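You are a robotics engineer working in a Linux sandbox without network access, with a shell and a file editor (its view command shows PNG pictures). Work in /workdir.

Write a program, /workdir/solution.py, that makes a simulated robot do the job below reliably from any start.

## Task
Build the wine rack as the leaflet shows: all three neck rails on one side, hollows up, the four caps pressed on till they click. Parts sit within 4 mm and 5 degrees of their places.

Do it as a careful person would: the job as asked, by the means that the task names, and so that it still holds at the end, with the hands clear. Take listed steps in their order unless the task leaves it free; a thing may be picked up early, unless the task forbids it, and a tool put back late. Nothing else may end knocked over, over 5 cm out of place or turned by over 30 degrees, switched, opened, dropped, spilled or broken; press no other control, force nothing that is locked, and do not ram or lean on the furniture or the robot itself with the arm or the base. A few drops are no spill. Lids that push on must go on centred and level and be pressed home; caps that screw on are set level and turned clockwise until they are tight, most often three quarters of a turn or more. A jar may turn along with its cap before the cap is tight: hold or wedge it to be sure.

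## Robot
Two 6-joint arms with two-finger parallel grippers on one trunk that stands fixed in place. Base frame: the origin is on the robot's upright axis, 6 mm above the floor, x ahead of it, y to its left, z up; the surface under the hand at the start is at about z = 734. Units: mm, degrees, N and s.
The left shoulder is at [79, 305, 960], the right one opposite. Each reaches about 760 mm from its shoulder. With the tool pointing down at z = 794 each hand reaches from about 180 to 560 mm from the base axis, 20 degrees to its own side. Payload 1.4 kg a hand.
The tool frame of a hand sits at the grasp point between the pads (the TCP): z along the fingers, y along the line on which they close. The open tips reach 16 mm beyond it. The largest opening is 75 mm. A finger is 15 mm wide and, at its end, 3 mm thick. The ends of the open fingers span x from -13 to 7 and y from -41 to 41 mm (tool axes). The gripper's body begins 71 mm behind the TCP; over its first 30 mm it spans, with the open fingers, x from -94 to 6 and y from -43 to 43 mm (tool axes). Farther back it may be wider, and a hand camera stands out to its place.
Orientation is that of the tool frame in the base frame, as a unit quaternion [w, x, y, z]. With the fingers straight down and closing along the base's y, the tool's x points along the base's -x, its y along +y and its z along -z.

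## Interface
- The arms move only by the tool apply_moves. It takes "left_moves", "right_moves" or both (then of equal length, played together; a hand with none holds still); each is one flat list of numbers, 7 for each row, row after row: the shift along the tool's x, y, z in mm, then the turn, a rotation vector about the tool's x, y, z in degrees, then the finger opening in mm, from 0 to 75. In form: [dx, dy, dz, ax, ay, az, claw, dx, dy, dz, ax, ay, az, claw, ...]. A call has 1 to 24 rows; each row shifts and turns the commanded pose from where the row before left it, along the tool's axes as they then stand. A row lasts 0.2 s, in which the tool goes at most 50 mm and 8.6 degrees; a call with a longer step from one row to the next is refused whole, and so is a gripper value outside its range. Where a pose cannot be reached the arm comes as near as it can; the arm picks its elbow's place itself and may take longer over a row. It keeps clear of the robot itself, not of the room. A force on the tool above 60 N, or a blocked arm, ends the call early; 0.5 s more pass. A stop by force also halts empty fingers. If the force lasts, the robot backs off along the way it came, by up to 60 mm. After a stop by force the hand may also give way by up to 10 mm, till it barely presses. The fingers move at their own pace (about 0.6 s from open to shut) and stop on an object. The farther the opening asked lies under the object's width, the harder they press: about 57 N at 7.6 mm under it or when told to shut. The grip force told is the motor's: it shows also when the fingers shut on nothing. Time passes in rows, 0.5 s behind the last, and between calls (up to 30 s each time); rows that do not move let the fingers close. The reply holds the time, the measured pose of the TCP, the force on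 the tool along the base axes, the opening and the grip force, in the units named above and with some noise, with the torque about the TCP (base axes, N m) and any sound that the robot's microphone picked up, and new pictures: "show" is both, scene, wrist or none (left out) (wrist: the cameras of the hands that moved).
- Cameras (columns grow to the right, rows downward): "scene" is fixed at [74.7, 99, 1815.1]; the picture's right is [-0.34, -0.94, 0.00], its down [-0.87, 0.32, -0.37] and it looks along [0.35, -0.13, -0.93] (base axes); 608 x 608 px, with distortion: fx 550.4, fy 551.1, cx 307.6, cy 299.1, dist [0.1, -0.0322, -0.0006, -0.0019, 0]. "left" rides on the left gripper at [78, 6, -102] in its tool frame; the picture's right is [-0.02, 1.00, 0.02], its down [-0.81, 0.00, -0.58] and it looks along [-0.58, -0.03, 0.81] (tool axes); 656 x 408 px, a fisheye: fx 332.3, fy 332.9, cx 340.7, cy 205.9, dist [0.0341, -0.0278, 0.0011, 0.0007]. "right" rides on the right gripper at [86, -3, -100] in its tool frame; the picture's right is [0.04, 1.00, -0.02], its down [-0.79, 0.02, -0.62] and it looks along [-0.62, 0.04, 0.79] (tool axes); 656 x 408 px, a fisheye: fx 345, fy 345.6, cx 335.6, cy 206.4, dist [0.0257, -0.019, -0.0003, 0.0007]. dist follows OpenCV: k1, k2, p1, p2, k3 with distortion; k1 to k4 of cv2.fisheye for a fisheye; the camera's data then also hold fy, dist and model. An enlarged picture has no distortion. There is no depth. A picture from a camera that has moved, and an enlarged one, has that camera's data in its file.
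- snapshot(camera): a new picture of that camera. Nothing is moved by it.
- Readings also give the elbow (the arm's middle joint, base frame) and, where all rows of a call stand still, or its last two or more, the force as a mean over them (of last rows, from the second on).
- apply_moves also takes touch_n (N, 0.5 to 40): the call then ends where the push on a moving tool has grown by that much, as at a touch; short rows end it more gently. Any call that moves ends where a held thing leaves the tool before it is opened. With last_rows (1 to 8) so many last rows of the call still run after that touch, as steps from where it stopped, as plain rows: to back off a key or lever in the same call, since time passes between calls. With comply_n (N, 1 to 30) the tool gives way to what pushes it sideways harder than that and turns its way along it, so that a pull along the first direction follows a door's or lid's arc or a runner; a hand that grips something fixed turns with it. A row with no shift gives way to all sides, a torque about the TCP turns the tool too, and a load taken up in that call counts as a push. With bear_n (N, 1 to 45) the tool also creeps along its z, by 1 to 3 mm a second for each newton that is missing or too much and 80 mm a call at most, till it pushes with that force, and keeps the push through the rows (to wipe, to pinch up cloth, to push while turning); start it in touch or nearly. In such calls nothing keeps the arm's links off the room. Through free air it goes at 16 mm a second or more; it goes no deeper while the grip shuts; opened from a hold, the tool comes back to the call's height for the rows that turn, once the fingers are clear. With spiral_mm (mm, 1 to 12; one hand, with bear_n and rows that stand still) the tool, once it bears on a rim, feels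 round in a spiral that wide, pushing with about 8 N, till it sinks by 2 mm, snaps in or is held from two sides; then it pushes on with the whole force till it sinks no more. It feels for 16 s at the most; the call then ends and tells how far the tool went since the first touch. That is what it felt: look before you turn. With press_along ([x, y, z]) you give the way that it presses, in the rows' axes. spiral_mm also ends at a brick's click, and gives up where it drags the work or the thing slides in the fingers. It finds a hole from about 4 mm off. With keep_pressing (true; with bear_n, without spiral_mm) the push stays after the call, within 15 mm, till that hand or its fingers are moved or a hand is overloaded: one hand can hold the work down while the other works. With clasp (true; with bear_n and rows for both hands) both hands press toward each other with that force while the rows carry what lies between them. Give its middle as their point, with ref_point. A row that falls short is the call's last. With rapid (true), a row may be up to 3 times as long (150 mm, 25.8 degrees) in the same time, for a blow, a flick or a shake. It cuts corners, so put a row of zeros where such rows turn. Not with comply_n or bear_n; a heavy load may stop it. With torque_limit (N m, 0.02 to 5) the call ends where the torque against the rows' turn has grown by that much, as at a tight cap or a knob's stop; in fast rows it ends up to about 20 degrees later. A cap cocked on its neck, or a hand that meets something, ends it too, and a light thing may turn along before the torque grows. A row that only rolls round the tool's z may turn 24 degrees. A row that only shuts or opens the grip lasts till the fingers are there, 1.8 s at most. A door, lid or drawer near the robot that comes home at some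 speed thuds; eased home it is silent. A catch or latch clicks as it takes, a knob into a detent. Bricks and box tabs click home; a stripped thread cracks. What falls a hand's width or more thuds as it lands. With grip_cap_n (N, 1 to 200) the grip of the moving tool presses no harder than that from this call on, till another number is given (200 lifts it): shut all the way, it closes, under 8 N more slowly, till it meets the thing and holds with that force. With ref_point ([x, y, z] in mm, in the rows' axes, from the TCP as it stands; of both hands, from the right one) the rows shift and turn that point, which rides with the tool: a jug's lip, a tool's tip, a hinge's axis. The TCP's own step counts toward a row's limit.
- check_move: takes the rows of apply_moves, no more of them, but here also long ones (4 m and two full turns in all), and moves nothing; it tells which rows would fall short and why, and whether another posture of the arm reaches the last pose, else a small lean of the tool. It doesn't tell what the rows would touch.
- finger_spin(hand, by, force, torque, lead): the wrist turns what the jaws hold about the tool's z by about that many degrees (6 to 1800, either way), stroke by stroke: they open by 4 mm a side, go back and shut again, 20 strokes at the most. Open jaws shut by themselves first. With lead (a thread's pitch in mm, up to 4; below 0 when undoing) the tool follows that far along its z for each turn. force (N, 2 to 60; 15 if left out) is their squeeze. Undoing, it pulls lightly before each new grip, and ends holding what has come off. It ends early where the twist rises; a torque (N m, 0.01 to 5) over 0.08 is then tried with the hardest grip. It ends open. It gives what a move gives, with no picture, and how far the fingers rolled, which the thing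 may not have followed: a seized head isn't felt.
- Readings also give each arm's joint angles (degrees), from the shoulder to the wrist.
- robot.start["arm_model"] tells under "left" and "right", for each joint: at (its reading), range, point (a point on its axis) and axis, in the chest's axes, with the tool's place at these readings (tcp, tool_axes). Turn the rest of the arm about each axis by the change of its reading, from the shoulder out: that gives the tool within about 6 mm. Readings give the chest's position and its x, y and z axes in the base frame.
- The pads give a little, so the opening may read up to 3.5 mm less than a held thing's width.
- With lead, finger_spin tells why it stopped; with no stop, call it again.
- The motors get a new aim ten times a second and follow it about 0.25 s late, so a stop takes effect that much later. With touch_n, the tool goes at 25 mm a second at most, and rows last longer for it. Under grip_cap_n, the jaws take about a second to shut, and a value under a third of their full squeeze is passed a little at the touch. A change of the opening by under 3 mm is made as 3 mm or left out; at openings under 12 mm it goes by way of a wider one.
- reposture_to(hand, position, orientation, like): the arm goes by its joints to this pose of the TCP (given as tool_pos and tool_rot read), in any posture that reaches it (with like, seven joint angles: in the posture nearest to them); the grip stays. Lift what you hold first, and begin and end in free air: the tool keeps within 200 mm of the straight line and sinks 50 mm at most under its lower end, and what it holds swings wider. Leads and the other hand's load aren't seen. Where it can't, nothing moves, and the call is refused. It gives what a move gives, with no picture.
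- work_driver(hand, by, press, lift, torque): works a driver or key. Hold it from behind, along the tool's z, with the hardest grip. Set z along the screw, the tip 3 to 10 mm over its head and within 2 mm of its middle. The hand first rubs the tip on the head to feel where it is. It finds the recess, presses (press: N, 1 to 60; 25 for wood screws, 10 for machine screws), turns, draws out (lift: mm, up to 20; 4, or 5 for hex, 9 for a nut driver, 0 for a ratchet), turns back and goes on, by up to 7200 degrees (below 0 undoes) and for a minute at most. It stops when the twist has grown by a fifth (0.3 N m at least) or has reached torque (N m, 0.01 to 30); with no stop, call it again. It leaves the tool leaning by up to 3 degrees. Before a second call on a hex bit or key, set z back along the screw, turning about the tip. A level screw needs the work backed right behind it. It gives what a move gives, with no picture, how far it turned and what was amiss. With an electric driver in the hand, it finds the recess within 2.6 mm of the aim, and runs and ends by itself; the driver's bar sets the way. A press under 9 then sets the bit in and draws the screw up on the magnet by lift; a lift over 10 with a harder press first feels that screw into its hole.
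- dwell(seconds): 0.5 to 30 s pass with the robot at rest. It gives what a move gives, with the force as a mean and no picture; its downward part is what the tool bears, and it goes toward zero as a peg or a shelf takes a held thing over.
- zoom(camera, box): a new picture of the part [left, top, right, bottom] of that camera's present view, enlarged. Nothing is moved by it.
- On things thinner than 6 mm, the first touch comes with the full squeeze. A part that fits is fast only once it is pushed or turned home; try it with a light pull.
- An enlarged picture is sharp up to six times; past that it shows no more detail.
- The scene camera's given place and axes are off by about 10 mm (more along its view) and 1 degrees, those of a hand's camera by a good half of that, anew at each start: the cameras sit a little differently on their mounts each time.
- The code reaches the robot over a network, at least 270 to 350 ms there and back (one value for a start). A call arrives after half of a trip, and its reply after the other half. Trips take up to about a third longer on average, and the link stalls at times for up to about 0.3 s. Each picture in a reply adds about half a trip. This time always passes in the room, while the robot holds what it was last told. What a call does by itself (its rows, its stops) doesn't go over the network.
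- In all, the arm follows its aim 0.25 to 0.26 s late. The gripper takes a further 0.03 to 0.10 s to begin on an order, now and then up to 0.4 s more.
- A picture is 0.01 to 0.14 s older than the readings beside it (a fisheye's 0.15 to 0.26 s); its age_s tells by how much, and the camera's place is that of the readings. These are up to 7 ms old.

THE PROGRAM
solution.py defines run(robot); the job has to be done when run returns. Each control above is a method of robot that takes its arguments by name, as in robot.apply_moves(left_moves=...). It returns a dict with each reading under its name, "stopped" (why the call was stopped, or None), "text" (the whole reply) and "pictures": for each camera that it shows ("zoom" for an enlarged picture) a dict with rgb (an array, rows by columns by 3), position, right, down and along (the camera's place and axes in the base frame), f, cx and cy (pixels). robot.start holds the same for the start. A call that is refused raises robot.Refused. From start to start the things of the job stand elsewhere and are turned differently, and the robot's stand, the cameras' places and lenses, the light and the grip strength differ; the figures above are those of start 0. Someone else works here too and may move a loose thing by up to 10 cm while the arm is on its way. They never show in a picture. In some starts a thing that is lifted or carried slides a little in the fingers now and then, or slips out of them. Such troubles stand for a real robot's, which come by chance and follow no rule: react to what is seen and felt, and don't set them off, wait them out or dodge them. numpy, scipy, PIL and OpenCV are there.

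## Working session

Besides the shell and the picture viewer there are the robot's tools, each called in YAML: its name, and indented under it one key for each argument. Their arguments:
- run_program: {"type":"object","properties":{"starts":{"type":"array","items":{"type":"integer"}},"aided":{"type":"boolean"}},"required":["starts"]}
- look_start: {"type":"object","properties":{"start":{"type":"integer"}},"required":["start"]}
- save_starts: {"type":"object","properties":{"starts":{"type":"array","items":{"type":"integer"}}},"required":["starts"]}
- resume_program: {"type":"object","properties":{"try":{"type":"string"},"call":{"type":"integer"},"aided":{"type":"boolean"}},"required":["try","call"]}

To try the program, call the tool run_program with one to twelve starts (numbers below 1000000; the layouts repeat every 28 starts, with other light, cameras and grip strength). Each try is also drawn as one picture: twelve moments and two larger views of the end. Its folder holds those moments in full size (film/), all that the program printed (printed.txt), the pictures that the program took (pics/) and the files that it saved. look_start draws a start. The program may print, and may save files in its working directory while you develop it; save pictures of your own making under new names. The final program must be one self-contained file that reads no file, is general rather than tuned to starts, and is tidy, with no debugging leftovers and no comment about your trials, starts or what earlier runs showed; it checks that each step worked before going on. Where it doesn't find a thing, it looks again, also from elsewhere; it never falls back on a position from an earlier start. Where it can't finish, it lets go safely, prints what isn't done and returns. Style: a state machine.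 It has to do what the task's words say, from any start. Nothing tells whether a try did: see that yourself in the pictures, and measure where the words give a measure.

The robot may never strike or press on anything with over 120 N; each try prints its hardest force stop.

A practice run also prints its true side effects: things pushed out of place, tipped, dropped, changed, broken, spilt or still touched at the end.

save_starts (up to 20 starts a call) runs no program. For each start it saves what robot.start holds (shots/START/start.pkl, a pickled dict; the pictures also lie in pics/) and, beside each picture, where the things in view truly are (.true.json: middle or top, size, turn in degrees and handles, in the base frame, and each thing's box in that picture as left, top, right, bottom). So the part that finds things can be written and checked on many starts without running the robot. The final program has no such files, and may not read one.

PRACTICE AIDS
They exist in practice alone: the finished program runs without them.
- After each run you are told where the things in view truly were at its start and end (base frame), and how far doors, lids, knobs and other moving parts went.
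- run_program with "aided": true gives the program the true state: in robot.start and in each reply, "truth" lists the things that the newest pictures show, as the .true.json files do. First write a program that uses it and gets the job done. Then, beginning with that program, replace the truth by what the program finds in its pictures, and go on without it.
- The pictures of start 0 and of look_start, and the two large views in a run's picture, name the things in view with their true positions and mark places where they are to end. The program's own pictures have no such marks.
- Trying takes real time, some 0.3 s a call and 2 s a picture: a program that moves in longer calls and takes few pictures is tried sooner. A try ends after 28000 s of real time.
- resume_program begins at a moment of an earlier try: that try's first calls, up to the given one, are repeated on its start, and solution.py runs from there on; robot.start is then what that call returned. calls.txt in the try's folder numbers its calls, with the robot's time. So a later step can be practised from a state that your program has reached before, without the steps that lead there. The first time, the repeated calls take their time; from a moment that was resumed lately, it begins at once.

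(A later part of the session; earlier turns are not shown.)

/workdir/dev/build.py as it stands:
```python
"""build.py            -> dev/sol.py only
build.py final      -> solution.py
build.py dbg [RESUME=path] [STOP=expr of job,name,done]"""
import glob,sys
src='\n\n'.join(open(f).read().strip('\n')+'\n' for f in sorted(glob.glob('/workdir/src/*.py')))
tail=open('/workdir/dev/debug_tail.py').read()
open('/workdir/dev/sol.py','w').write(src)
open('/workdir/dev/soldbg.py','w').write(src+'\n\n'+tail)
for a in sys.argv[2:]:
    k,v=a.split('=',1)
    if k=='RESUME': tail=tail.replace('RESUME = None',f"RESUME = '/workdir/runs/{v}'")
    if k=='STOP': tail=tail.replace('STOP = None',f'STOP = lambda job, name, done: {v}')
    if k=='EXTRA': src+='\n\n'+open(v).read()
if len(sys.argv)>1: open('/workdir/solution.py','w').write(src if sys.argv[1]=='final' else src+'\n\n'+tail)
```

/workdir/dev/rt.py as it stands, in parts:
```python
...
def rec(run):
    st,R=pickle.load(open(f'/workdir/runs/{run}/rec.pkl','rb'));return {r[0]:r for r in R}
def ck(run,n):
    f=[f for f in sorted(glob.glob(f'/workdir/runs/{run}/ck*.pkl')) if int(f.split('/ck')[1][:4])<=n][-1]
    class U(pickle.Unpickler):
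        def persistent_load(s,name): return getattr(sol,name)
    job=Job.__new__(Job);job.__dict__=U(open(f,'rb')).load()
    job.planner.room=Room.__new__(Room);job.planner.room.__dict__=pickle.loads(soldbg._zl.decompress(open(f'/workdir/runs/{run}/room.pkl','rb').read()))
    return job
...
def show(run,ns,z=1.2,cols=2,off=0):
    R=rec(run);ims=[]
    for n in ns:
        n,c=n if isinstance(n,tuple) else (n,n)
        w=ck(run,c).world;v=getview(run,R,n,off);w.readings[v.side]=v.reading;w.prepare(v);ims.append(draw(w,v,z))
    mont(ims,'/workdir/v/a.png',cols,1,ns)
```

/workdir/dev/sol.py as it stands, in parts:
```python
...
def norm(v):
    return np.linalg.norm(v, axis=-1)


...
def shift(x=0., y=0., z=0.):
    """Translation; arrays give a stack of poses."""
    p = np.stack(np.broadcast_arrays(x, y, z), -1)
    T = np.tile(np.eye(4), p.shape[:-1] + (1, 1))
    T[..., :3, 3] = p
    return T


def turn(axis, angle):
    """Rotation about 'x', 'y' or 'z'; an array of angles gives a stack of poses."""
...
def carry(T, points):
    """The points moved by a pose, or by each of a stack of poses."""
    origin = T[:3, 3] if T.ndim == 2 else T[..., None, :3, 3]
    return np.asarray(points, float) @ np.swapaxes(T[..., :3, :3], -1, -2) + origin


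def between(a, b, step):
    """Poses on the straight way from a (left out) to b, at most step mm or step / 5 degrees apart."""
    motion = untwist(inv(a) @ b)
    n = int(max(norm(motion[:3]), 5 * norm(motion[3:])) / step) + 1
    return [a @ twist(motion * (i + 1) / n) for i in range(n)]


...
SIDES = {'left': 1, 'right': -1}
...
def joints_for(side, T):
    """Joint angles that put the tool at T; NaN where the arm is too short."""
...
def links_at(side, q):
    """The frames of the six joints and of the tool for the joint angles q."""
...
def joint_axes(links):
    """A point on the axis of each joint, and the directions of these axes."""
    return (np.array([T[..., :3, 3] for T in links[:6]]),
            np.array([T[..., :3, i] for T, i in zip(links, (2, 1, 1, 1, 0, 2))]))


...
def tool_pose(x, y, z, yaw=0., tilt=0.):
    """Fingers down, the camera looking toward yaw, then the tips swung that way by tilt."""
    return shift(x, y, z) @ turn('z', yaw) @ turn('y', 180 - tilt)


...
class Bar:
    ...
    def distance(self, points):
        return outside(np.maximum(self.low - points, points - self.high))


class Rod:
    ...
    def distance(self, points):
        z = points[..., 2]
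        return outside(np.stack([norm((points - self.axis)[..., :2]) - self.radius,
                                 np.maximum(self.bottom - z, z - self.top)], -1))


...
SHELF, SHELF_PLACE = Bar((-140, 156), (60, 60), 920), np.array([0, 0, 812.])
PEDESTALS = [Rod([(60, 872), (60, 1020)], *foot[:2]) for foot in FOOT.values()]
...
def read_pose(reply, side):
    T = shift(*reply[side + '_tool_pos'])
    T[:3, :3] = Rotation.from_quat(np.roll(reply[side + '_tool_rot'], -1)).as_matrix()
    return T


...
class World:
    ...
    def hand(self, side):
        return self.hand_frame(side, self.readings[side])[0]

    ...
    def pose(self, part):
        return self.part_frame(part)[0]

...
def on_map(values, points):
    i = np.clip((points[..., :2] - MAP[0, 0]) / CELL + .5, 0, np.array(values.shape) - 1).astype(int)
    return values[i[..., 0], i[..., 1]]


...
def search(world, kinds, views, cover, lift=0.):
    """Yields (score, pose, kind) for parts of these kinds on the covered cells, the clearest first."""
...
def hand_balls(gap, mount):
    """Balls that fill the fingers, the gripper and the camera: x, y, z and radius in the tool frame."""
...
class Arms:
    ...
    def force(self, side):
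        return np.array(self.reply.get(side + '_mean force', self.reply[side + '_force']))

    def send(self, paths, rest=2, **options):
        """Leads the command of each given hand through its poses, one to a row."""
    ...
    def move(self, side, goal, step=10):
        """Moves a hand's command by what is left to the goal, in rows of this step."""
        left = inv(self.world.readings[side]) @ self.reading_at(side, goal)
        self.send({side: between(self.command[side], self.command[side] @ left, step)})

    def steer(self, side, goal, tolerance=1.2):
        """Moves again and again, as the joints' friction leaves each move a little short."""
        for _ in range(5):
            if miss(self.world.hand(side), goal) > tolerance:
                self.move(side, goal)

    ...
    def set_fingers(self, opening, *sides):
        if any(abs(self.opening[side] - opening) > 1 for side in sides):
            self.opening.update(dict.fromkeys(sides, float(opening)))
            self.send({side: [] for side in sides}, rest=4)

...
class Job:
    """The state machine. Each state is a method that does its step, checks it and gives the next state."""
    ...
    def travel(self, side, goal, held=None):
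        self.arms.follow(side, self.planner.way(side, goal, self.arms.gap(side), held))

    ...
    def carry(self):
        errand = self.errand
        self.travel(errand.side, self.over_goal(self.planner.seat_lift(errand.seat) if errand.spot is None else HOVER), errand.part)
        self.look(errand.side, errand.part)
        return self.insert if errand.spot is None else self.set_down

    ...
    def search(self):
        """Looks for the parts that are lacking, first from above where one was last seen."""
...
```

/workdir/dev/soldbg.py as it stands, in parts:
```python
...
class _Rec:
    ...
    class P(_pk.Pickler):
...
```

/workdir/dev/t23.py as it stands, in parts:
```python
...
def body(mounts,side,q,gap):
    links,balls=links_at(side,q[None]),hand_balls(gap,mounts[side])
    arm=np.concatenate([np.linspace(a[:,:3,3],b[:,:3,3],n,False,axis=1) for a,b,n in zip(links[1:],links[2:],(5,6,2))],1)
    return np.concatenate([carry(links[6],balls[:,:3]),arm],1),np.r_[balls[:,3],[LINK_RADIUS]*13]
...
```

View /workdir/v/a.png

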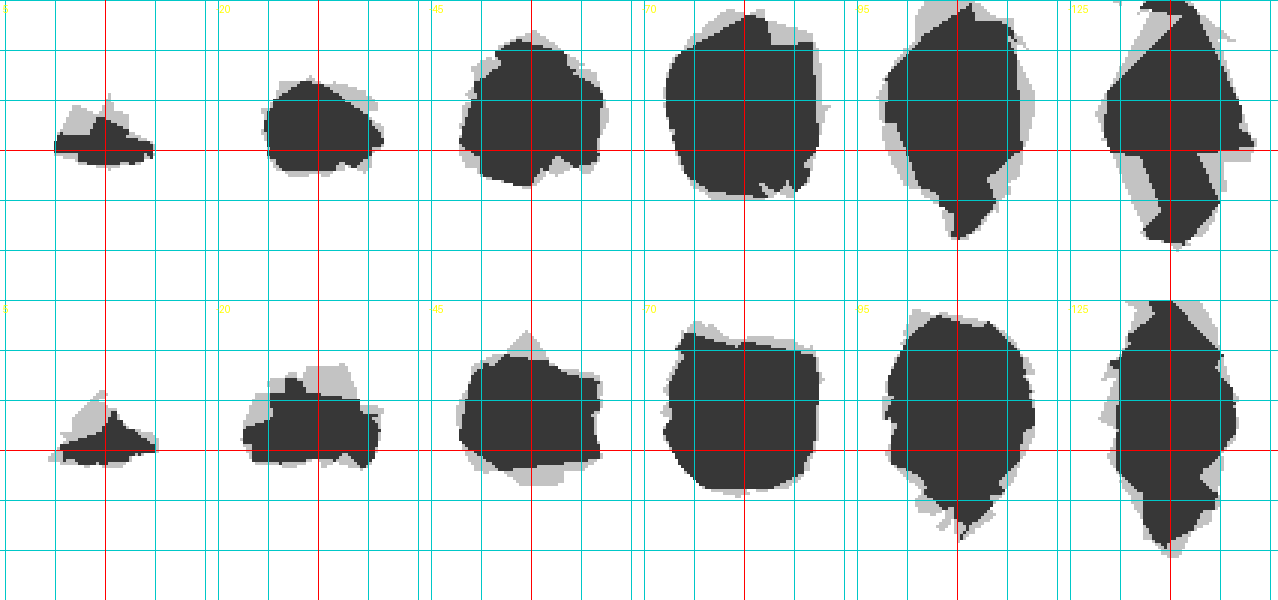

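```bash
cd /workdir/dev && cat > t26.py <<'EOF'
from rt import *
from t23 import body,names
names=names+['m5a','m5b']
def body2(m,s,q,gap):
    p,r=body(m,s,q,gap);L=links_at(s,q)
    return np.r_[p[0],carry(L[3],[(-70,0,74),(-65,0,35)])],np.r_[r,35,28]
for run in sys.argv[1:]:
    R=rec(run);last=np.zeros(3)
    for n,(i,name,kw,r) in R.items():
        if 'out of reach' in r['text']:
            w=ck(run,n).world;side=[s for s in SIDES if s+'_moves' in kw][0];o=[s for s in SIDES if s!=side][0]
            if norm(last-r[side+'_tool_pos'])<4: continue
            last=np.array(r[side+'_tool_pos']);out=[]
            for full in (0,1):
                (p,a),(p2,b)=(body2(w.mounts,s,joints_for(s,read_pose(r,s)),75 if full else r[s+'_finger_gap']) for s in (side,o))
                if 'other arm' in r['text']:
                    d=norm(p[:,None]-p2)-a[:,None]-b;i,j=np.unravel_index(d.argmin(),d.shape);out.append((names[i],names[j],round(d.min())))
                else:
                    d=SHELF.distance(p-SHELF_PLACE)-a;e=(np.min([P.distance(p) for P in PEDESTALS],0)-a)[:72]
                    out.append((names[d.argmin()],round(d.min()),'ped',names[e.argmin()],round(e.min()),p[e.argmin()].round()))
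            print(run,n,out)
EOF
python t26.py 012_start6 012_start14 012_start17 012_start19
```

```text
012_start6 49 [('m5a', 'wrist', 10), ('m5a', 'wrist', 10)]
012_start6 76 [('m5a', 'wrist', -1), ('m5a', 'wrist', -1)]
012_start6 79 [('m5a', 'wrist', -1), ('m5a', 'wrist', -1)]
012_start14 49 [('m5a', 'fore', -13), ('m5a', 'fore', -13)]
012_start14 86 [('m5a', 'fore', -17), ('m5a', 'fore', -17)]
012_start14 93 [('fore', 'm5a', -18), ('fore', 'm5a', -18)]
012_start14 113 [('m5a', 'fore', -18), ('m5a', 'fore', -18)]
012_start14 120 [('fore', 'm5a', -18), ('fore', 'm5a', -18)]
012_start14 143 [('fore', 'm5a', -17), ('fore', 'm5a', -17)]
012_start17 43 [('cam', 4, 'ped', 'cam', 43, array([183., 296., 851.])), ('cam', 4, 'ped', 'cam', 43, array([183., 296., 851.]))]
012_start17 133 [('finger', 7, 'ped', 'body', 95, array([163., 163., 905.])), ('finger', -17, 'ped', 'body', 95, array([163., 163., 905.]))]
012_start19 44 [('finger', 9, 'ped', 'finger', 58, array([177., 252., 851.])), ('finger', -8, 'ped', 'finger', 42, array([160., 249., 856.]))]
012_start19 50 [('finger', 9, 'ped', 'finger', 59, array([177., 252., 847.])), ('finger', -8, 'ped', 'finger', 44, array([160., 250., 852.]))]
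012_start19 57 [('finger', 10, 'ped', 'finger', 49, array([178., 282., 858.])), ('finger', -7, 'ped', 'finger', 32, array([161., 279., 863.]))]
012_start19 68 [('finger', 9, 'ped', 'cam', 81, array([216., 250., 915.])), ('finger', -9, 'ped', 'cam', 81, array([216., 250., 915.]))]
012_start19 78 [('finger', 8, 'ped', 'cam', 70, array([211., 276., 905.])), ('finger', -10, 'ped', 'cam', 70, array([211., 276., 905.]))]
012_start19 84 [('finger', 9, 'ped', 'cam', 87, array([218., 237., 918.])), ('finger', -9, 'ped', 'cam', 87, array([218., 237., 918.]))]
012_start19 90 [('finger', 10, 'ped', 'finger', 55, array([178., 260., 852.])), ('finger', -7, 'ped', 'finger', 40, array([161., 257., 857.]))]
012_start19 96 [('finger', 10, 'ped', 'finger', 85, array([179., 214., 837.])), ('finger', -7, 'ped', 'finger', 72, array([162., 211., 842.]))]
012_start19 102 [('finger', 9, 'ped', 'finger', 58, array([177., 253., 849.])), ('finger', -8, 'ped', 'finger', 43, array([160., 250., 854.]))]
012_start19 108 [('finger', 8, 'ped', 'finger', 69, array([176., 233., 840.])), ('finger', -9, 'ped', 'finger', 55, array([159., 230., 845.]))]
```

```bash
cd /workdir/dev && cat > t27.py <<'EOF'
from t23 import *
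LB={1:[(0,0,z,42) for z in (0,53,106,159,212)],2:[(0,0,0,50),(-25,0,55,48),(-18,0,110,40),(-10,0,160,38),(0,0,210,40)],3:[(-5,0,0,47),(0,0,40,40),(-35,0,74,36),(-72,0,74,36),(-66,0,35,28)]}
names=names[:72]+[f'l{k}_{i}' for k in LB for i in range(len(LB[k]))]
def body(m,s,q,gap):
    L=links_at(s,q);B={6:hand_balls(gap,m[s]),**{k:np.array(v,float) for k,v in LB.items()}}
    return np.concatenate([carry(L[k],b[:,:3]) for k,b in B.items()]),np.concatenate([b[:,3] for b in B.values()])
S=collections.defaultdict(list);worst=[]
for m,Q,gap,t in D:
    ok=t.startswith('every');gap=75
    if not ok and not re.search(r'short: row 3 \(row 3: the arm would meet',t): continue
    if len(Q)==1:
        if not ok and 'other arm' in t: continue
        (s,q),=Q.items();p,r=body(m,s,q,gap);d=(SHELF.distance(p-SHELF_PLACE)-r);e=(np.min([P.distance(p) for P in PEDESTALS],0)-r)[:72]
        if d.min()<e.min()+5: S['shelf',names[d.argmin()]].append((d.min(),ok))
        else: S['ped',names[e.argmin()]].append((e.min(),ok))
        if not ok: worst.append((min(d.min(),e.min()),d.min(),e.min(),*p[d.argmin()],*p[e.argmin()],*q))
    else:
        if not ok and 'other arm' not in t: continue
        (a,r),(b,s)=(body(m,k,Q[k],gap) for k in SIDES);d=norm(a[:,None]-b)-r[:,None]-s;i,j=np.unravel_index(d.argmin(),d.shape)
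        S[tuple(sorted((names[i],names[j])))].append((d.min(),ok))
for k,v in sorted(S.items()):
    v=np.array(v);bad=v[v[:,1]==0,0];good=v[v[:,1]==1,0]
    if len(bad) and (bad.max()>15 or len(bad)>10): print(k,len(bad),len(good),'bad top',np.sort(bad)[::-1][:8].round(),'good low',np.sort(good)[:8].round())
print(np.array(sorted(worst)[-14:]).round())
EOF
python t27.py
```

```text
('body', 'cam') 1 70 bad top [29.] good low [ 5.  7. 16. 17. 18. 19. 19. 19.]
('body', 'finger') 6 110 bad top [ 51.   9.  -4. -13. -16. -19.] good low [-13.  -8.  -8.  -7.  -5.  -4.  -3.  -1.]
('body', 'l3_0') 4 9 bad top [15. 10.  6.  2.] good low [16. 33. 35. 39. 45. 58. 86. 88.]
('body', 'l3_3') 40 90 bad top [15. 15. 12. 11.  3.  3. -0. -1.] good low [-37.  -9.  -5.  -1.  -0.   1.   2.   6.]
('cam', 'l3_2') 1 3 bad top [16.] good low [15. 27. 93.]
('cam', 'l3_3') 17 85 bad top [ 31.   9.  -0.  -0.  -4.  -7.  -8. -15.] good low [-14.  -9.  -1.   1.   2.   3.   5.   6.]
('finger', 'l3_1') 3 2 bad top [22.  2. -7.] good low [12. 47.]
('finger', 'l3_3') 32 78 bad top [48. 16.  9.  6. -1. -4. -4. -5.] good low [-29.  -3.  -2.   1.   1.   2.   3.   4.]
('l2_3', 'l3_3') 13 32 bad top [-27. -28. -29. -31. -31. -32. -32. -40.] good low [-8. -6.  5.  7.  9. 12. 13. 13.]
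('l2_4', 'l3_3') 12 41 bad top [ -6.  -8.  -8. -12. -13. -14. -20. -24.] good low [-4. -2. -2.  1.  1.  5.  5.  7.]
('l3_0', 'l3_3') 26 84 bad top [ -6.  -7.  -9. -10. -10. -13. -15. -17.] good low [-8. -5. -1.  1.  1.  1.  2.  5.]
('l3_1', 'l3_3') 11 18 bad top [ -6.  -6.  -6.  -7. -13. -34. -36. -38.] good low [-11.  -4.  -1.   1.   1.   8.  11.  21.]
('l3_3', 'l3_3') 15 84 bad top [ -1.  -3.  -9. -10. -13. -24. -25. -25.] good low [-10.  -4.  -3.  -3.  -1.  -0.   2.   5.]
('l3_3', 'l3_4') 13 30 bad top [ -5.  -9. -10. -12. -22. -23. -24. -25.] good low [-21. -18. -17.   1.   2.   3.   3.   3.]
('ped', 'cam') 66 40 bad top [ -4.  -5.  -6. -10. -10. -11. -11. -11.] good low [-19. -16. -15. -13. -12. -10.  -8.  -8.]
('ped', 'finger') 39 6 bad top [  7.   5.  -1.  -1.  -6.  -7. -14. -14.] good low [-3. -2.  6.  9. 11. 20.]
('shelf', 'body') 13 17 bad top [10.  8.  6.  4.  2.  1.  0. -5.] good low [15. 19. 20. 21. 21. 23. 25. 27.]
('shelf', 'cam') 75 538 bad top [15. 13. 12. 11.  9.  8.  7.  7.] good low [-12. -12. -12. -12. -12. -12. -11. -11.]
('shelf', 'finger') 402 378 bad top [25. 12. 12. 11. 11.  9.  8.  8.] good low [-16. -15. -13. -12. -12. -11. -10. -10.]
('shelf', 'st1') 16 14 bad top [23.  8.  7.  6.  4.  2.  1.  0.] good low [-10.  -6.  -4.   3.  16.  18.  19.  20.]
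[[   9.    9.   68.  169. -341.  783.  189. -315.  822.    7.   14.  163.  -11.  -31.  -42.]
 [   9.    9.  155.  178.  -93.  852.  189. -108.  883.  -69.   31.  113.   11.   -9.   30.]
 [  10.   10.   59.  182. -370.  838.  181. -334.  844.  -40.   21.  148.   32.  -41.   83.]
 [  11.   11.  212.  182.  -18.  790.  248.  -59.  905.  -62.   44.  102.   21.  -36.  -47.]
 [  11.   11.  187.  179.  -43.  841.  227.  -97.  883.  -58.   37.  114.   10.   37.   74.]
 [  11.   11.  188.  179.  -65.  834.  215.  -86.  874.  -58.   39.  121.  -17.   40.   58.]
 [  12.   12.   84.  175. -341.  797.  187. -318.  804.  -27.   21.  156.    9.  -16.   89.]
 [  12.   12.  153.  181.   99.  865.  217.  138.  857.  -51.   11.  137.   22.    6.   80.]
 [  12.   12.  160.  179.  -75.  785.  239. -166.  819.  -67.   44.  104.   -6.  -23.  -38.]
 [  13.   13.   63.  185.  238.  791.  216.  300.  911.    0.    8.  170.  -23.  -27.  -54.]
 [  14.   14.   70.  200. -339.  903.  217. -344.  874.  -16.   30.  170.  -52.   42.   30.]
 [  15.   15.  186.  175.   32.  779.  244.  132.  811.  -53.   32.  128.   21.  -37.  -92.]
 [  23.   23.   72.  197. -286.  812.  223. -325.  898.   -9.   17.  170.  -39.   22.   37.]
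 [  25.   25.  148.  193. -126.  833.  210. -147.  828.   44.   21.  137.   22.  -10.  -86.]]
```

```bash
cd /workdir && for r in 0 23; do grep -E '^REACH|^SLIDE' runs/012_start$r/printed.txt | cut -d' ' -f2,4,6- | sed -e 's/ at \[[^]]*\]//; s/\.[0-9]//g' | awk '{k=$0; sub(/^[^ ]* /,"",k); if (k!=p) print; p=k}'; done; grep -B14 -A22 'does not go on' runs/012_start23/printed.txt | cut -c1-200
```

```text
#37 0 
#66 0 right bottle rail cost 10 tilt 40 lean 0 from [591 126 737] to spot [502 -478 737]
#94 0 right side tie cost 5 tilt -25 lean 0 from [198 -264 736] to spot [467 -320 736]
#118 0 left bottle rail cost 5 tilt 20 lean 0 from [451 264 736] to seat [364 -143 753]
#152 1 right side tie cost 7 tilt -15 lean 0 from [234 -341 736] to spot [225 -310 736]
#175 1 left neck rail cost 4 tilt 5 lean 0 from [323 249 736] to seat [428 -7 753]
#209 2 left upright cost 3 tilt 45 lean 0 from [358 -239 744] to seat [524 -51 784]
#240 3 right upright cost 2 tilt 30 lean 0 from [376 -312 743] to seat [333 37 784]
#268 4 left neck rail cost 5 tilt 5 lean 0 from [557 238 735] to spot [392 127 735]
#275 4 right upright cost 1 tilt 5 lean 0 from [333 -273 743] to seat [269 -98 784]
#301 5 left bottle rail cost 2 tilt 5 lean 0 from [521 303 735] to spot [312 240 735]
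#306 5 right upright cost 1 tilt 10 lean 0 from [397 -264 743] to seat [460 -188 784]
#333 6 left bottle rail cost 7 tilt 40 lean 0 from [521 303 735] to seat [365 -143 850]
#365 7 left neck rail cost 2 tilt 15 lean 0 from [415 294 735] to seat [428 -7 850]
#396 8 right upright cost 4 tilt 35 lean 0 from [346 -384 743] to seat [523 -51 882]
#432 9 right upright cost 1 tilt 15 lean 0 from [309 -302 743] to seat [332 36 882]
#460 10 left neck rail cost 5 tilt 0 lean 0 from [557 238 735] to spot [399 231 735]
#466 10 right upright cost 1 tilt 10 lean 0 from [286 -358 743] to seat [269 -99 882]
#493 11 right upright cost 1 tilt 15 lean 0 from [365 -349 743] to seat [460 -187 882]
#521 12 right bottle rail cost 2 tilt 20 lean 0 from [502 -477 735] to seat [365 -143 947]
#553 13 left neck rail cost 4 tilt 40 lean 0 from [557 238 735] to seat [428 -7 947]
#558 13 left neck rail cost 3 tilt 25 lean 0 from [557 238 735] to seat [428 -7 947]
#561 13 left neck rail cost 4 tilt 40 lean 0 from [557 238 735] to seat [428 -7 947]
#564 13 left neck rail cost 4 tilt 25 lean 0 from [557 238 735] to seat [428 -7 947]
#567 13 left neck rail cost 9 tilt 35 lean 0 from [557 238 735] to seat [428 -7 947]
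#570 13 left neck rail cost 6 tilt 25 lean 0 from [557 238 735] to seat [428 -7 947]
#573 13 left neck rail cost 7 tilt 20 lean 0 from [557 238 735] to seat [428 -7 947]
#576 13 left neck rail cost 10 tilt 25 lean 0 from [557 238 735] to seat [428 -7 947]
#604 14 left side tie cost 3 tilt 40 lean 0 from [226 -310 735] to seat [301 -30 979]
#629 15 right side tie cost 3 tilt 30 lean 0 from [467 -321 735] to seat [492 -119 979]
#661 16 left cap cost 6 tilt 40 lean 0 from [283 44 735] to seat [332 37 991]
#37 0 right cap cost 2 tilt 10 lean 0 from [380 -19 740] to spot [529 -416 740]
#58 0 right cap cost 2 tilt 10 lean 0 from [351 -129 737] to spot [372 -426 737]
#81 0 
#115 0 right upright cost 4 tilt 50 lean 0 from [565 -184 744] to spot [476 149 735]
#136 0 right cap cost 4 tilt 10 lean 0 from [457 -283 735] to spot [317 -143 735]
#159 0 right cap cost 7 tilt 25 lean 0 from [311 -144 735] to spot [341 203 735]
#182 0 right bottle rail cost 12 tilt 40 lean 0 from [319 384 735] to spot [525 -476 735]
#203 0 right bottle rail cost 2 tilt 5 lean 0 from [525 -478 735] to seat [323 -29 754]
#235 1 left neck rail cost 3 tilt 5 lean 0 from [270 294 734] to seat [467 66 754]
#272 2 left side tie cost 16 tilt 35 lean 0 from [413 -276 735] to spot [279 439 735]
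#302 2 right upright cost 1 tilt 30 lean 0 from [575 -139 744] to seat [534 -34 791]
#333 3 right upright cost 1 tilt 25 lean 0 from [570 -286 744] to seat [390 -129 791]
#356 4 right upright cost 2 tilt 40 lean 0 from [625 -224 744] to seat [257 71 791]
#399 5 left side tie cost 19 tilt 5 lean 0 from [280 439 735] to spot [273 299 735]
#405 5 left upright cost 1 tilt 20 lean 0 from [477 149 735] to seat [403 168 791]
#433 6 right upright cost 2 tilt 45 lean 0 from [644 -144 744] to spot [529 97 735]
#454 6 left bottle rail cost 7 tilt 20 lean 0 from [526 366 735] to spot [597 158 735]
#461 6 left neck rail cost 3 tilt 20 lean 0 from [574 422 735] to seat [469 67 866]
#464 6 left neck rail cost 4 tilt 25 lean 0 from [574 422 735] to seat [469 67 866]
#467 6 left neck rail cost 4 tilt 20 lean 0 from [403 395 735] to seat [469 67 866]
#470 6 left neck rail cost 5 tilt 15 lean 0 from [403 395 735] to seat [469 67 866]
#500 7 left bottle rail cost 3 tilt 15 lean 0 from [526 366 735] to seat [324 -26 866]
#534 8 right upright cost 4 tilt 40 lean 0 from [629 -315 744] to spot [319 -144 735]
#556 8 right upright cost 2 tilt 40 lean 0 from [636 -273 744] to seat [534 -33 903]
#584 9 right upright cost 1 tilt 25 lean 0 from [320 -147 735] to seat [258 73 903]
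#609 10 right upright cost 1 tilt 25 lean 0 from [563 -333 744] to seat [390 -127 903]
#632 11 left upright cost 2 tilt 25 lean 0 from [529 97 735] to seat [403 168 903]
  371 r20 gap11.7 F[1.8 2.5 0.2] goal[-0.4 -0.9 36.3 0.1 0.5 -0.1] 
  372 r2 gap11.7 F[1.1 2.2 -0.1] goal[-0.5 -0.9 36.4 0.1 0.5 -0.1] 
    see base(142,1.00)[0.7 0.5 -0.5 0.1 0.0 0.1] upright(393,0.97)[-0.7 -0.2 0.0 -0.2 0.5 -0.0] low: s1.0778
INSERT #372 done 4 t1093 
  373 r3 gap11.7 F[1.8 3.3 0.2] goal[-1.3 -1.0 31.8 -0.0 -0.1 0.2] 
  374 r3 gap11.7 F[-1.2 -3.3 -0.6] goal[0.6 0.9 30.4 0.0 -0.0 0.3] 
  375 r3 gap11.7 F[1.0 1.2 0.2] goal[0.3 -0.1 29.4 0.1 0.0 -0.1] 
  376 r2 gap11.7 F[1.3 2.0 -0.3] goal[0.3 -0.0 29.3 0.1 0.0 -0.1] 
    see base(149,1.00)[-0.0 -0.1 -0.1 -0.0 -0.1 -0.1] upright(394,0.94)[-0.4 -0.1 0.0 -0.0 0.2 -0.0] low: s1.0778
  377 r3 gap11.7 F[1.6 3.0 0.3] goal[-0.7 -0.1 26.4 0.0 0.0 -0.0] 
  378 r3 gap11.7 F[-1.3 -2.4 -1.0] goal[0.8 -1.1 27.9 -0.0 -0.2 -0.1] 
  379 r3 gap11.7 F[0.3 0.5 -0.5] goal[0.6 0.6 27.8 -0.1 -0.1 0.1] 
  380 r5 gap11.7 F[-0.6 -2.0 11.5] goal[0.3 -0.3 23.4 -0.1 -0.1 0.1] 
  381 r6 gap11.7 F[-1.8 -4.4 15.4] goal[12.6 0.4 21.1 -0.1 -2.5 0.1] 
TROUBLE the upright does not go on ['insert']
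Trouble: the upright does not go on.
RECOVER #381 done 4 t1114 
  382 l3 gap40.0 F[0.3 1.2 1.4] 
  383 r5 gap11.7 F[-0.1 1.1 5.6] goal[14.3 -0.7 22.4 0.3 -3.2 0.0] 
  384 r6 gap11.7 F[0.1 0.3 -2.6] goal[11.0 -1.1 33.3 0.3 -2.3 -0.0] 
  385 r2 gap11.7 F[-0.1 0.4 -1.9] goal[11.0 -1.1 33.3 0.3 -2.3 -0.0] 
    see base(128,0.96)[-1.3 -0.4 0.2 -0.0 0.0 -0.1] upright(395,0.96)[-13.5 0.0 0.9 0.0 7.3 -0.0] low: s1.0778
CARRY #385 done 4 t1127 
  386 r8 gap11.7 F[2.0 3.5 0.1] goal[-2.4 -0.8 35.5 0.2 0.3 0.1] 
  387 r2 gap11.7 F[1.9 2.4 0.1] goal[-2.4 -1.2 35.5 0.2 0.3 0.1] 
    see base(111,1.00)[1.5 0.1 0.2 -0.0 -0.0 0.2] upright(391,1.00)[-2.0 -0.1 0.1 -0.0 1.2 -0.0] low: s1.0778
INSERT #387 done 4 t1132 
  388 r3 gap11.7 F[0.4 -0.6 0.6] goal[0.2 -0.9 33.1 0.0 0.1 0.0] 
  389 r3 gap11.7 F[0.1 -1.2 1.8] goal[0.3 -0.4 30.1 0.1 0.1 0.1] 
  390 r2 gap11.7 F[0.5 -0.9 1.0] goal[0.3 -0.3 30.1 0.1 0.1 0.1] 
    see base(107,1.00)[0.0 0.7 -0.7 0.1 0.0 0.0] upright(392,1.00)[-0.4 -0.1 0.0 -0.0 0.3 -0.0] low: s1.0778
  391 r3 gap11.7 F[1.8 2.1 0.6] goal[-0.2 0.6 27.6 -0.2 -0.1 -0.1] 
  392 r5 gap11.7 F[-0.3 0.8 1.7] goal[0.7 -0.7 19.6 -0.2 -0.1 -0.4] 
  393 r6 gap11.7 F[-0.1 0.6 1.7] goal[1.1 -0.8 9.2 -0.2 -0.3 -0.3] 
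  394 r6 gap11.7 F[-1.1 -2.8 8.4] goal[1.5 -0.8 0.3 -0.3 -0.4 -0.3] 
  395 r2 gap11.7 F[-1.3 -1.8 6.6] goal[1.5 -0.7 0.3 -0.3 -0.4 -0.3] 
    see base(150,1.00)[-0.4 -1.5 -0.1 0.0 0.0 -0.5] upright(393,0.94)[-0.4 -0.0 -0.0 -0.0 0.2 -0.0] low: s1.0778
RELEASE #395 done 4 t1153 
```

```bash
cd /workdir
cd dev && cat > x1.py <<'EOF'
def _jac(side, q, p):
    points, axes = joint_axes(links_at(side, q))
    return np.c_[np.cross(axes, p - points) / 1000, axes]
def _log(job, side, tag):
    a, w = job.arms, job.world
    q, qc = joints_for(side, w.readings[side]), joints_for(side, a.command[side])
    tau = _jac(side, q, w.readings[side][:3, 3]) @ np.r_[a.force(side), a.reply[side + '_wrist_torque']]
    with np.printoptions(precision=2): print('LOG', tag, 'lag', q - qc, 'tau', tau, 'pos', w.hand(side)[:3, 3])
def _insert(self):
    arms, world = self.arms, self.world
    side = 'right'
    arms.set_fingers(0, side)
    for tilt, lean in ((35, 0), (10, 15), (-10, 0)):
        T = tool_pose(330, -480, world.table + 18, -30, tilt) @ turn('x', lean)
        self.travel(side, shift(z=30) @ T)
        arms.steer(side, shift(z=3) @ T)
        arms.move(side, shift(z=-3) @ T)
        q0 = joints_for(side, world.readings[side]); J = _jac(side, q0, carry(world.readings[side], (0, 0, 16)))
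        _log(self, side, 0)
        for F in (5, 10, 20, 30, 40, 20, 0):
            qc = q0 + np.array([.72, .72, .72, 1.5, 1.5, 1.5]) * (J[:, 2] * -F)
            arms.send({side: between(arms.command[side], links_at(side, qc)[6], 3)}, rest=4)
            _log(self, side, F)
        arms.move(side, shift(z=30) @ T)
Job.insert = _insert
EOF
ls ../runs/012_start0/ck06[6-9]*; python - <<'EOF'
from rt import *
j=ck('012_start0',9999)
print([(p.kind,j.world.pose(p)[:3,3].round()) for p in j.world.parts if p.holder=='table'], on_map(j.planner.room.rim,np.array([330,-480.])),on_map(j.planner.room.holder,np.array([330,-480.])))
EOF
python build.py dbg RESUME=012_start0/ck0681_insert.pkl EXTRA=x1.py; tail -3012 ../runs/012_start0/printed.txt | head -12 | cut -c1-200
```

```text
../runs/012_start0/ck0661_choose.pkl
../runs/012_start0/ck0669_grasp.pkl
../runs/012_start0/ck0681_insert.pkl
[('base', array([397., -76., 736.])), ('cap', array([ 573., -431.,  736.])), ('cap', array([ 546., -313.,  736.])), ('cap', array([ 218., -132.,  736.]))] 98.08129423856735 63.0
    see base(322,0.69)[-6.3 8.5 0.5 -0.1 -0.1 -2.8] cap(133,0.74)[2.7 -4.9 -0.5 -1.0 -0.5 -0.0] low: s0.9383
CARRY #677 done 16 t2029 
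  678 l22 gap23.2 F[-0.1 0.7 -1.4] goal[-55.2 35.2 -134.9 8.9 0.3 43.0] stops so far: 10 
  679 l22 gap23.2 F[-4.0 2.0 -3.7] goal[-77.1 42.0 10.6 21.3 1.2 25.5] stops so far: 10 
  680 l22 gap23.2 F[-4.1 0.8 -2.4] goal[-0.2 2.1 20.8 0.3 -0.1 0.6] stops so far: 10 
  681 l2 gap23.2 F[-3.4 0.9 -1.8] goal[-0.2 2.1 20.9 0.3 -0.1 0.6] stops so far: 10 
    see base(33,0.19)[0.8 4.0 0.6 0.2 0.1 -0.4] cap(121,0.72)[0.1 -0.4 -0.1 0.4 0.3 -0.0] low: n2(440,0.16) b3(443,0.47) b5(439,0.32) n6(886,0.20) u10(164,0.14) s15(216,0.20) s16(357,0.06) c20(73,0.28
    see base(32,1.00)[-7.0 6.8 0.6 0.0 0.9 -1.0] cap(133,0.73)[1.9 -3.6 -0.8 -2.4 -1.3 -0.0] low: n2(462,0.45) u7(64,0.11) u8(63,0.23) u10(168,0.13) s15(206,0.25) s16(352,0.04) c20(72,0.30) s0.9383
    see base(35,0.91)[-9.1 7.8 0.1 0.0 0.7 -1.8] cap(107,0.11)[-0.6 -0.0 4.9 3.3 2.0 -0.1] low: u7(64,0.26) u10(168,0.20) s15(219,0.32) s16(351,0.06) c19(107,0.11) c20(73,0.22) s0.9383
INSERT #681 done 16 t2058 
STOPPED
END t2058 cpu136
```

```bash
cd /workdir && sed -n '/^REACH #629/,/^CARRY #677/p' runs/012_start0/printed.txt | sed 's/stops so far: 10//' | cut -c1-210
```

```text
REACH #629 done 15 t1844 right side tie cost 3 tilt 30 lean 0 at [-6.4 0.0 19.4] from [467.3 -321.8 735.9] to seat [492.2 -119.4 979.8]
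  630 l18 gap36.7 F[1.0 -1.1 -0.3]  
  631 l18 gap36.7 F[2.9 1.1 1.8]  
  632 l18 gap36.7 F[1.6 2.3 1.5]  
  633 r22 gap37.0 F[0.0 -1.5 1.3] grip[109.8 82.9 -232.8 14.7 9.3 60.4]  
  634 r21 gap37.0 F[-3.6 1.1 0.7] grip[0.5 1.2 -50.3 -0.0 0.1 0.0]  
  635 r2 gap37.0 F[-2.9 0.8 0.6] grip[0.5 1.2 -50.3 -0.0 0.1 0.0]  
    see base(392,0.85)[0.5 -0.2 0.2 -0.1 0.0 0.1] side tie(465,0.00)[1.0 0.6 0.1 -0.0 -0.1 -0.1] low: s16(465,0.00) s0.9381
    see base(392,0.85)[0.4 -0.2 0.3 -0.1 0.0 0.2] side tie(434,0.36)[2.0 -15.9 -0.1 -0.0 -0.1 -0.2] low: s16(434,0.36) s0.9381
    see base(392,0.85)[0.4 -0.2 0.3 -0.1 -0.0 0.2] side tie(428,0.81)[1.9 -36.7 -0.2 0.0 -0.1 -0.3] low: s0.9381
GRASP #635 done 15 t1861 
  636 r6 gap37.0 F[-4.4 2.1 0.8] grip[-0.5 -1.2 -51.7 0.3 -0.2 -0.0]  
  637 r5 gap37.0 F[-0.3 -0.5 0.8] grip[0.3 1.3 -28.2 -0.4 -0.1 0.1]  
  638 r3 gap37.0 F[4.8 -1.6 -1.6] grip[0.4 1.1 -29.3 -0.1 0.1 -0.2]  
  639 r5 gap37.0 F[-2.9 -0.0 1.5] grip[-1.9 -0.9 -6.0 0.0 0.1 0.1]  
  640 r3 gap37.0 F[-0.3 0.2 1.6] grip[-0.0 -1.4 -5.0 0.1 -0.0 0.3]  
  641 r3 gap37.0 F[1.2 -0.4 0.8] grip[1.0 0.2 0.5 0.2 -0.2 -0.3]  
  642 r3 gap37.0 F[1.6 -0.9 -0.6] grip[0.6 -0.1 0.6 0.1 -0.0 0.2]  
  643 r4 gap19.7 F[0.7 -0.3 -0.1] grip[0.7 0.0 0.3 -0.1 0.0 0.2]  
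  644 r4 gap19.7 F[0.2 0.0 -2.3] goal[-193.4 -99.3 -234.3 0.3 0.0 -0.6]  
  645 r2 gap19.7 F[0.3 -0.1 -2.0] goal[-193.3 -99.3 -234.3 0.3 0.0 -0.6]  
    see base(385,0.79)[0.1 -0.7 0.3 0.0 -0.0 0.1] side tie(508,0.53)[-0.1 0.0 0.3 -0.0 -0.0 0.1] low: s0.9381
    see base(385,0.80)[0.2 -0.7 0.4 0.0 -0.1 0.1] side tie(509,0.48)[-1.5 -0.2 -4.2 -0.1 3.7 -0.1] low: s16(509,0.48) s0.9381
    see base(385,0.81)[0.1 -0.7 0.3 0.0 -0.1 0.1] side tie(454,0.60)[-3.7 0.7 -3.9 0.1 3.5 0.6] low: s0.9381
CARRY #645 done 15 t1873 
  646 r17 gap19.7 F[0.1 -0.5 -1.7] goal[-73.9 -75.5 -53.3 0.4 0.8 -0.3]  
  647 r17 gap19.7 F[-0.1 -0.6 1.5] goal[0.4 1.7 33.9 -0.0 -0.1 0.2]  
  648 r2 gap19.7 F[0.0 -0.4 0.9] goal[0.5 1.6 33.9 -0.0 -0.1 0.2]  
    see base(0,0.00)[1.0 -0.6 -0.2 0.0 -0.0 0.0] side tie(521,0.55)[-1.0 -0.1 -0.1 -0.1 -0.0 -0.1] low: s0.9381
    see base(0,0.00)[1.1 -0.7 -0.3 0.0 -0.1 0.0] side tie(534,0.52)[-2.5 0.3 -4.4 0.1 3.7 0.2] low: s0.9381
    see base(0,0.00)[1.2 -0.7 -0.3 0.0 -0.1 -0.0] side tie(511,0.50)[-0.3 0.7 -4.8 0.1 3.9 0.5] low: s0.9381
INSERT #648 done 15 t1883 
  649 r3 gap19.7 F[-1.2 -0.3 -0.5] goal[0.2 -0.7 28.8 0.1 0.0 0.1]  
  650 r3 gap19.7 F[6.5 1.7 2.2] goal[-0.2 -0.2 24.6 0.2 0.1 0.0]  
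  651 r2 gap19.7 F[5.2 1.7 1.8] goal[-0.1 -0.1 24.6 0.2 0.1 0.0]  
    see base(0,0.00)[0.0 -0.3 0.2 -0.1 -0.0 0.0] side tie(521,0.55)[-0.1 -0.0 -0.2 0.0 0.2 -0.0] low: s0.9381
    see base(0,0.00)[-0.1 -0.4 0.3 -0.1 0.0 0.0] side tie(439,0.73)[-6.1 0.3 -3.6 0.0 3.3 0.3] low: s0.9381
    see base(0,0.00)[-0.2 -0.5 0.3 -0.1 0.0 0.0] side tie(459,0.49)[6.2 -0.2 -5.2 0.3 4.8 -0.3] low: s16(459,0.49) s0.9381
  652 r4 gap19.7 F[7.3 2.1 3.6] goal[-0.8 -0.8 25.3 -0.0 0.2 -0.0]  
  653 r3 gap19.7 F[0.7 -0.2 -0.7] goal[0.1 0.8 24.8 -0.1 0.2 0.2]  
  654 r6 gap19.7 F[3.2 0.9 9.9] goal[0.8 -1.1 21.8 -0.7 -0.5 -0.5]  
  655 r5 gap19.7 F[3.2 1.1 10.7] goal[2.0 -1.9 13.7 -0.9 -0.8 -0.6]  
  656 r5 gap19.7 F[2.8 1.4 11.2] goal[2.4 -3.1 4.6 -1.1 -1.1 -0.7]  
  657 r2 gap19.7 F[1.7 0.8 10.8] goal[2.4 -3.1 4.4 -1.1 -1.0 -0.6]  
    see base(0,0.00)[-0.9 1.5 -1.2 0.2 -0.1 0.2] side tie(434,0.05)[-0.5 0.0 -0.8 0.0 0.6 -0.0] low: u12(101,0.07) s16(434,0.05) s0.9382
    see base(0,0.00)[-0.1 1.7 -1.5 0.4 -0.2 0.2] side tie(418,0.34)[0.4 0.3 3.1 0.4 11.8 0.3] low: u12(81,0.00) s16(418,0.34) s0.9381
    see base(0,0.00)[0.3 1.7 -1.5 0.4 -0.3 0.2] side tie(539,0.17)[-28.7 0.1 7.2 -0.5 18.0 0.1] low: s16(539,0.17) s0.9381
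RELEASE #657 done 15 t1928 
  658 r4 gap19.7 F[2.7 0.7 5.7] goal[2.5 -1.8 10.7 -0.9 10.2 -0.8]  
  659 r4 gap36.7 F[2.5 0.8 1.6] goal[2.3 -1.6 10.2 -0.9 10.2 -0.9] heard: thud  
  660 r5 gap36.7 F[-5.1 -1.4 -2.7]  
  661 r2 gap36.7 F[-3.9 -1.2 -2.2]  
    see base(0,0.00)[1.2 -1.4 0.7 -0.1 0.0 -0.1] side tie(380,0.00)[0.7 1.3 0.6 -0.0 -0.1 -0.1] low: s16(380,0.00) s0.9382
CHOOSE #661 done 16 t1955 
REACH #661 done 16 t1955 left cap cost 6 tilt 40 lean 0 at [-3.7 6.4 18.6] from [283.1 44.8 735.9] to seat [332.7 37.3 991.1]
  662 r18 gap36.7 F[-5.3 2.1 -4.2]  
  663 r17 gap36.7 F[0.7 -1.1 1.0]  
  664 r17 gap36.7 F[1.2 -2.1 1.5]  
  665 l4 gap40.8 F[0.6 0.0 -0.1] grip[165.0 67.9 -456.3 -41.6 19.9 -122.1]  
  666 l19 gap40.8 F[-1.7 0.0 0.4] grip[142.9 187.4 -313.8 -35.4 19.3 -75.9]  
  667 l19 gap40.8 F[4.3 0.4 -0.7] grip[46.4 151.7 -138.4 -19.4 10.7 -32.9]  
  668 l19 gap40.8 F[1.4 -1.2 -0.0] grip[0.4 0.5 -49.9 -0.2 0.4 -0.1]  
  669 l2 gap40.8 F[1.1 -0.7 0.1] grip[0.4 0.5 -49.9 -0.2 0.4 -0.1]  
    see base(453,0.81)[0.7 1.2 -0.9 -0.1 -0.1 -0.2] cap(180,0.77)[-0.4 -0.2 -0.7 0.1 0.0 -0.1] low: s0.9382
    see base(453,0.81)[0.6 1.2 -1.0 -0.1 -0.1 -0.2] cap(180,0.77)[-0.4 -0.3 -0.7 0.1 0.0 -0.0] low: s0.9382
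    see base(453,0.81)[0.6 1.2 -1.0 -0.1 -0.1 -0.2] cap(180,0.81)[-0.4 -0.3 -0.7 0.1 0.0 1.0] low: s0.9382
GRASP #669 done 16 t1978 
  670 l5 gap40.8 F[-0.8 2.1 2.5] grip[0.9 -0.6 -30.5 0.2 -0.2 0.3]  
  671 l5 gap40.5 F[-4.0 5.0 4.2] grip[1.2 2.4 -5.1 -0.3 0.2 -0.1]  
  672 l3 gap40.8 F[0.2 0.9 -1.2] grip[1.0 0.5 -5.3 -0.2 0.2 -0.5]  
  673 l3 gap40.8 F[-2.1 3.9 3.6] grip[-1.4 0.3 -0.2 -0.3 -0.1 -0.2]  
  674 l3 gap40.5 F[-3.3 3.6 2.8] grip[-0.4 0.2 0.7 0.1 -0.1 0.1]  
  675 l4 gap23.2 F[-0.2 1.0 1.1] grip[-1.5 -1.8 0.9 0.4 -0.5 0.4]  
  676 l4 gap23.2 F[-0.3 -0.3 -3.3] goal[-40.6 -30.5 -244.9 -0.0 0.0 47.2]  
  677 l2 gap23.2 F[-0.1 0.1 -2.6] goal[-40.6 -30.5 -244.9 -0.0 0.0 47.2]  
    see base(358,0.17)[-1.6 -2.2 0.9 0.0 0.0 0.3] cap(122,0.66)[0.6 -1.1 0.5 1.2 0.7 0.0] low: b0(358,0.17) n1(313,0.43) u11(124,0.05) c20(107,0.17) s0.9383
    see base(355,0.33)[-2.1 -1.5 1.9 -0.1 0.1 0.2] cap(124,0.70)[1.4 -2.4 0.0 1.2 0.7 -0.0] low: b0(355,0.33) n1(301,0.38) u11(119,0.03) c20(107,0.17) s0.9382
    see base(322,0.69)[-6.3 8.5 0.5 -0.1 -0.1 -2.8] cap(133,0.74)[2.7 -4.9 -0.5 -1.0 -0.5 -0.0] low: s0.9383
CARRY #677 done 16 t2029 
```

```bash
cd /workdir/dev && python -c "
from rt import *
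show('012_start0',[635,(645,648),648,669,(677,681),681],z=1,cols=2)"
```

```text
(no output)
```

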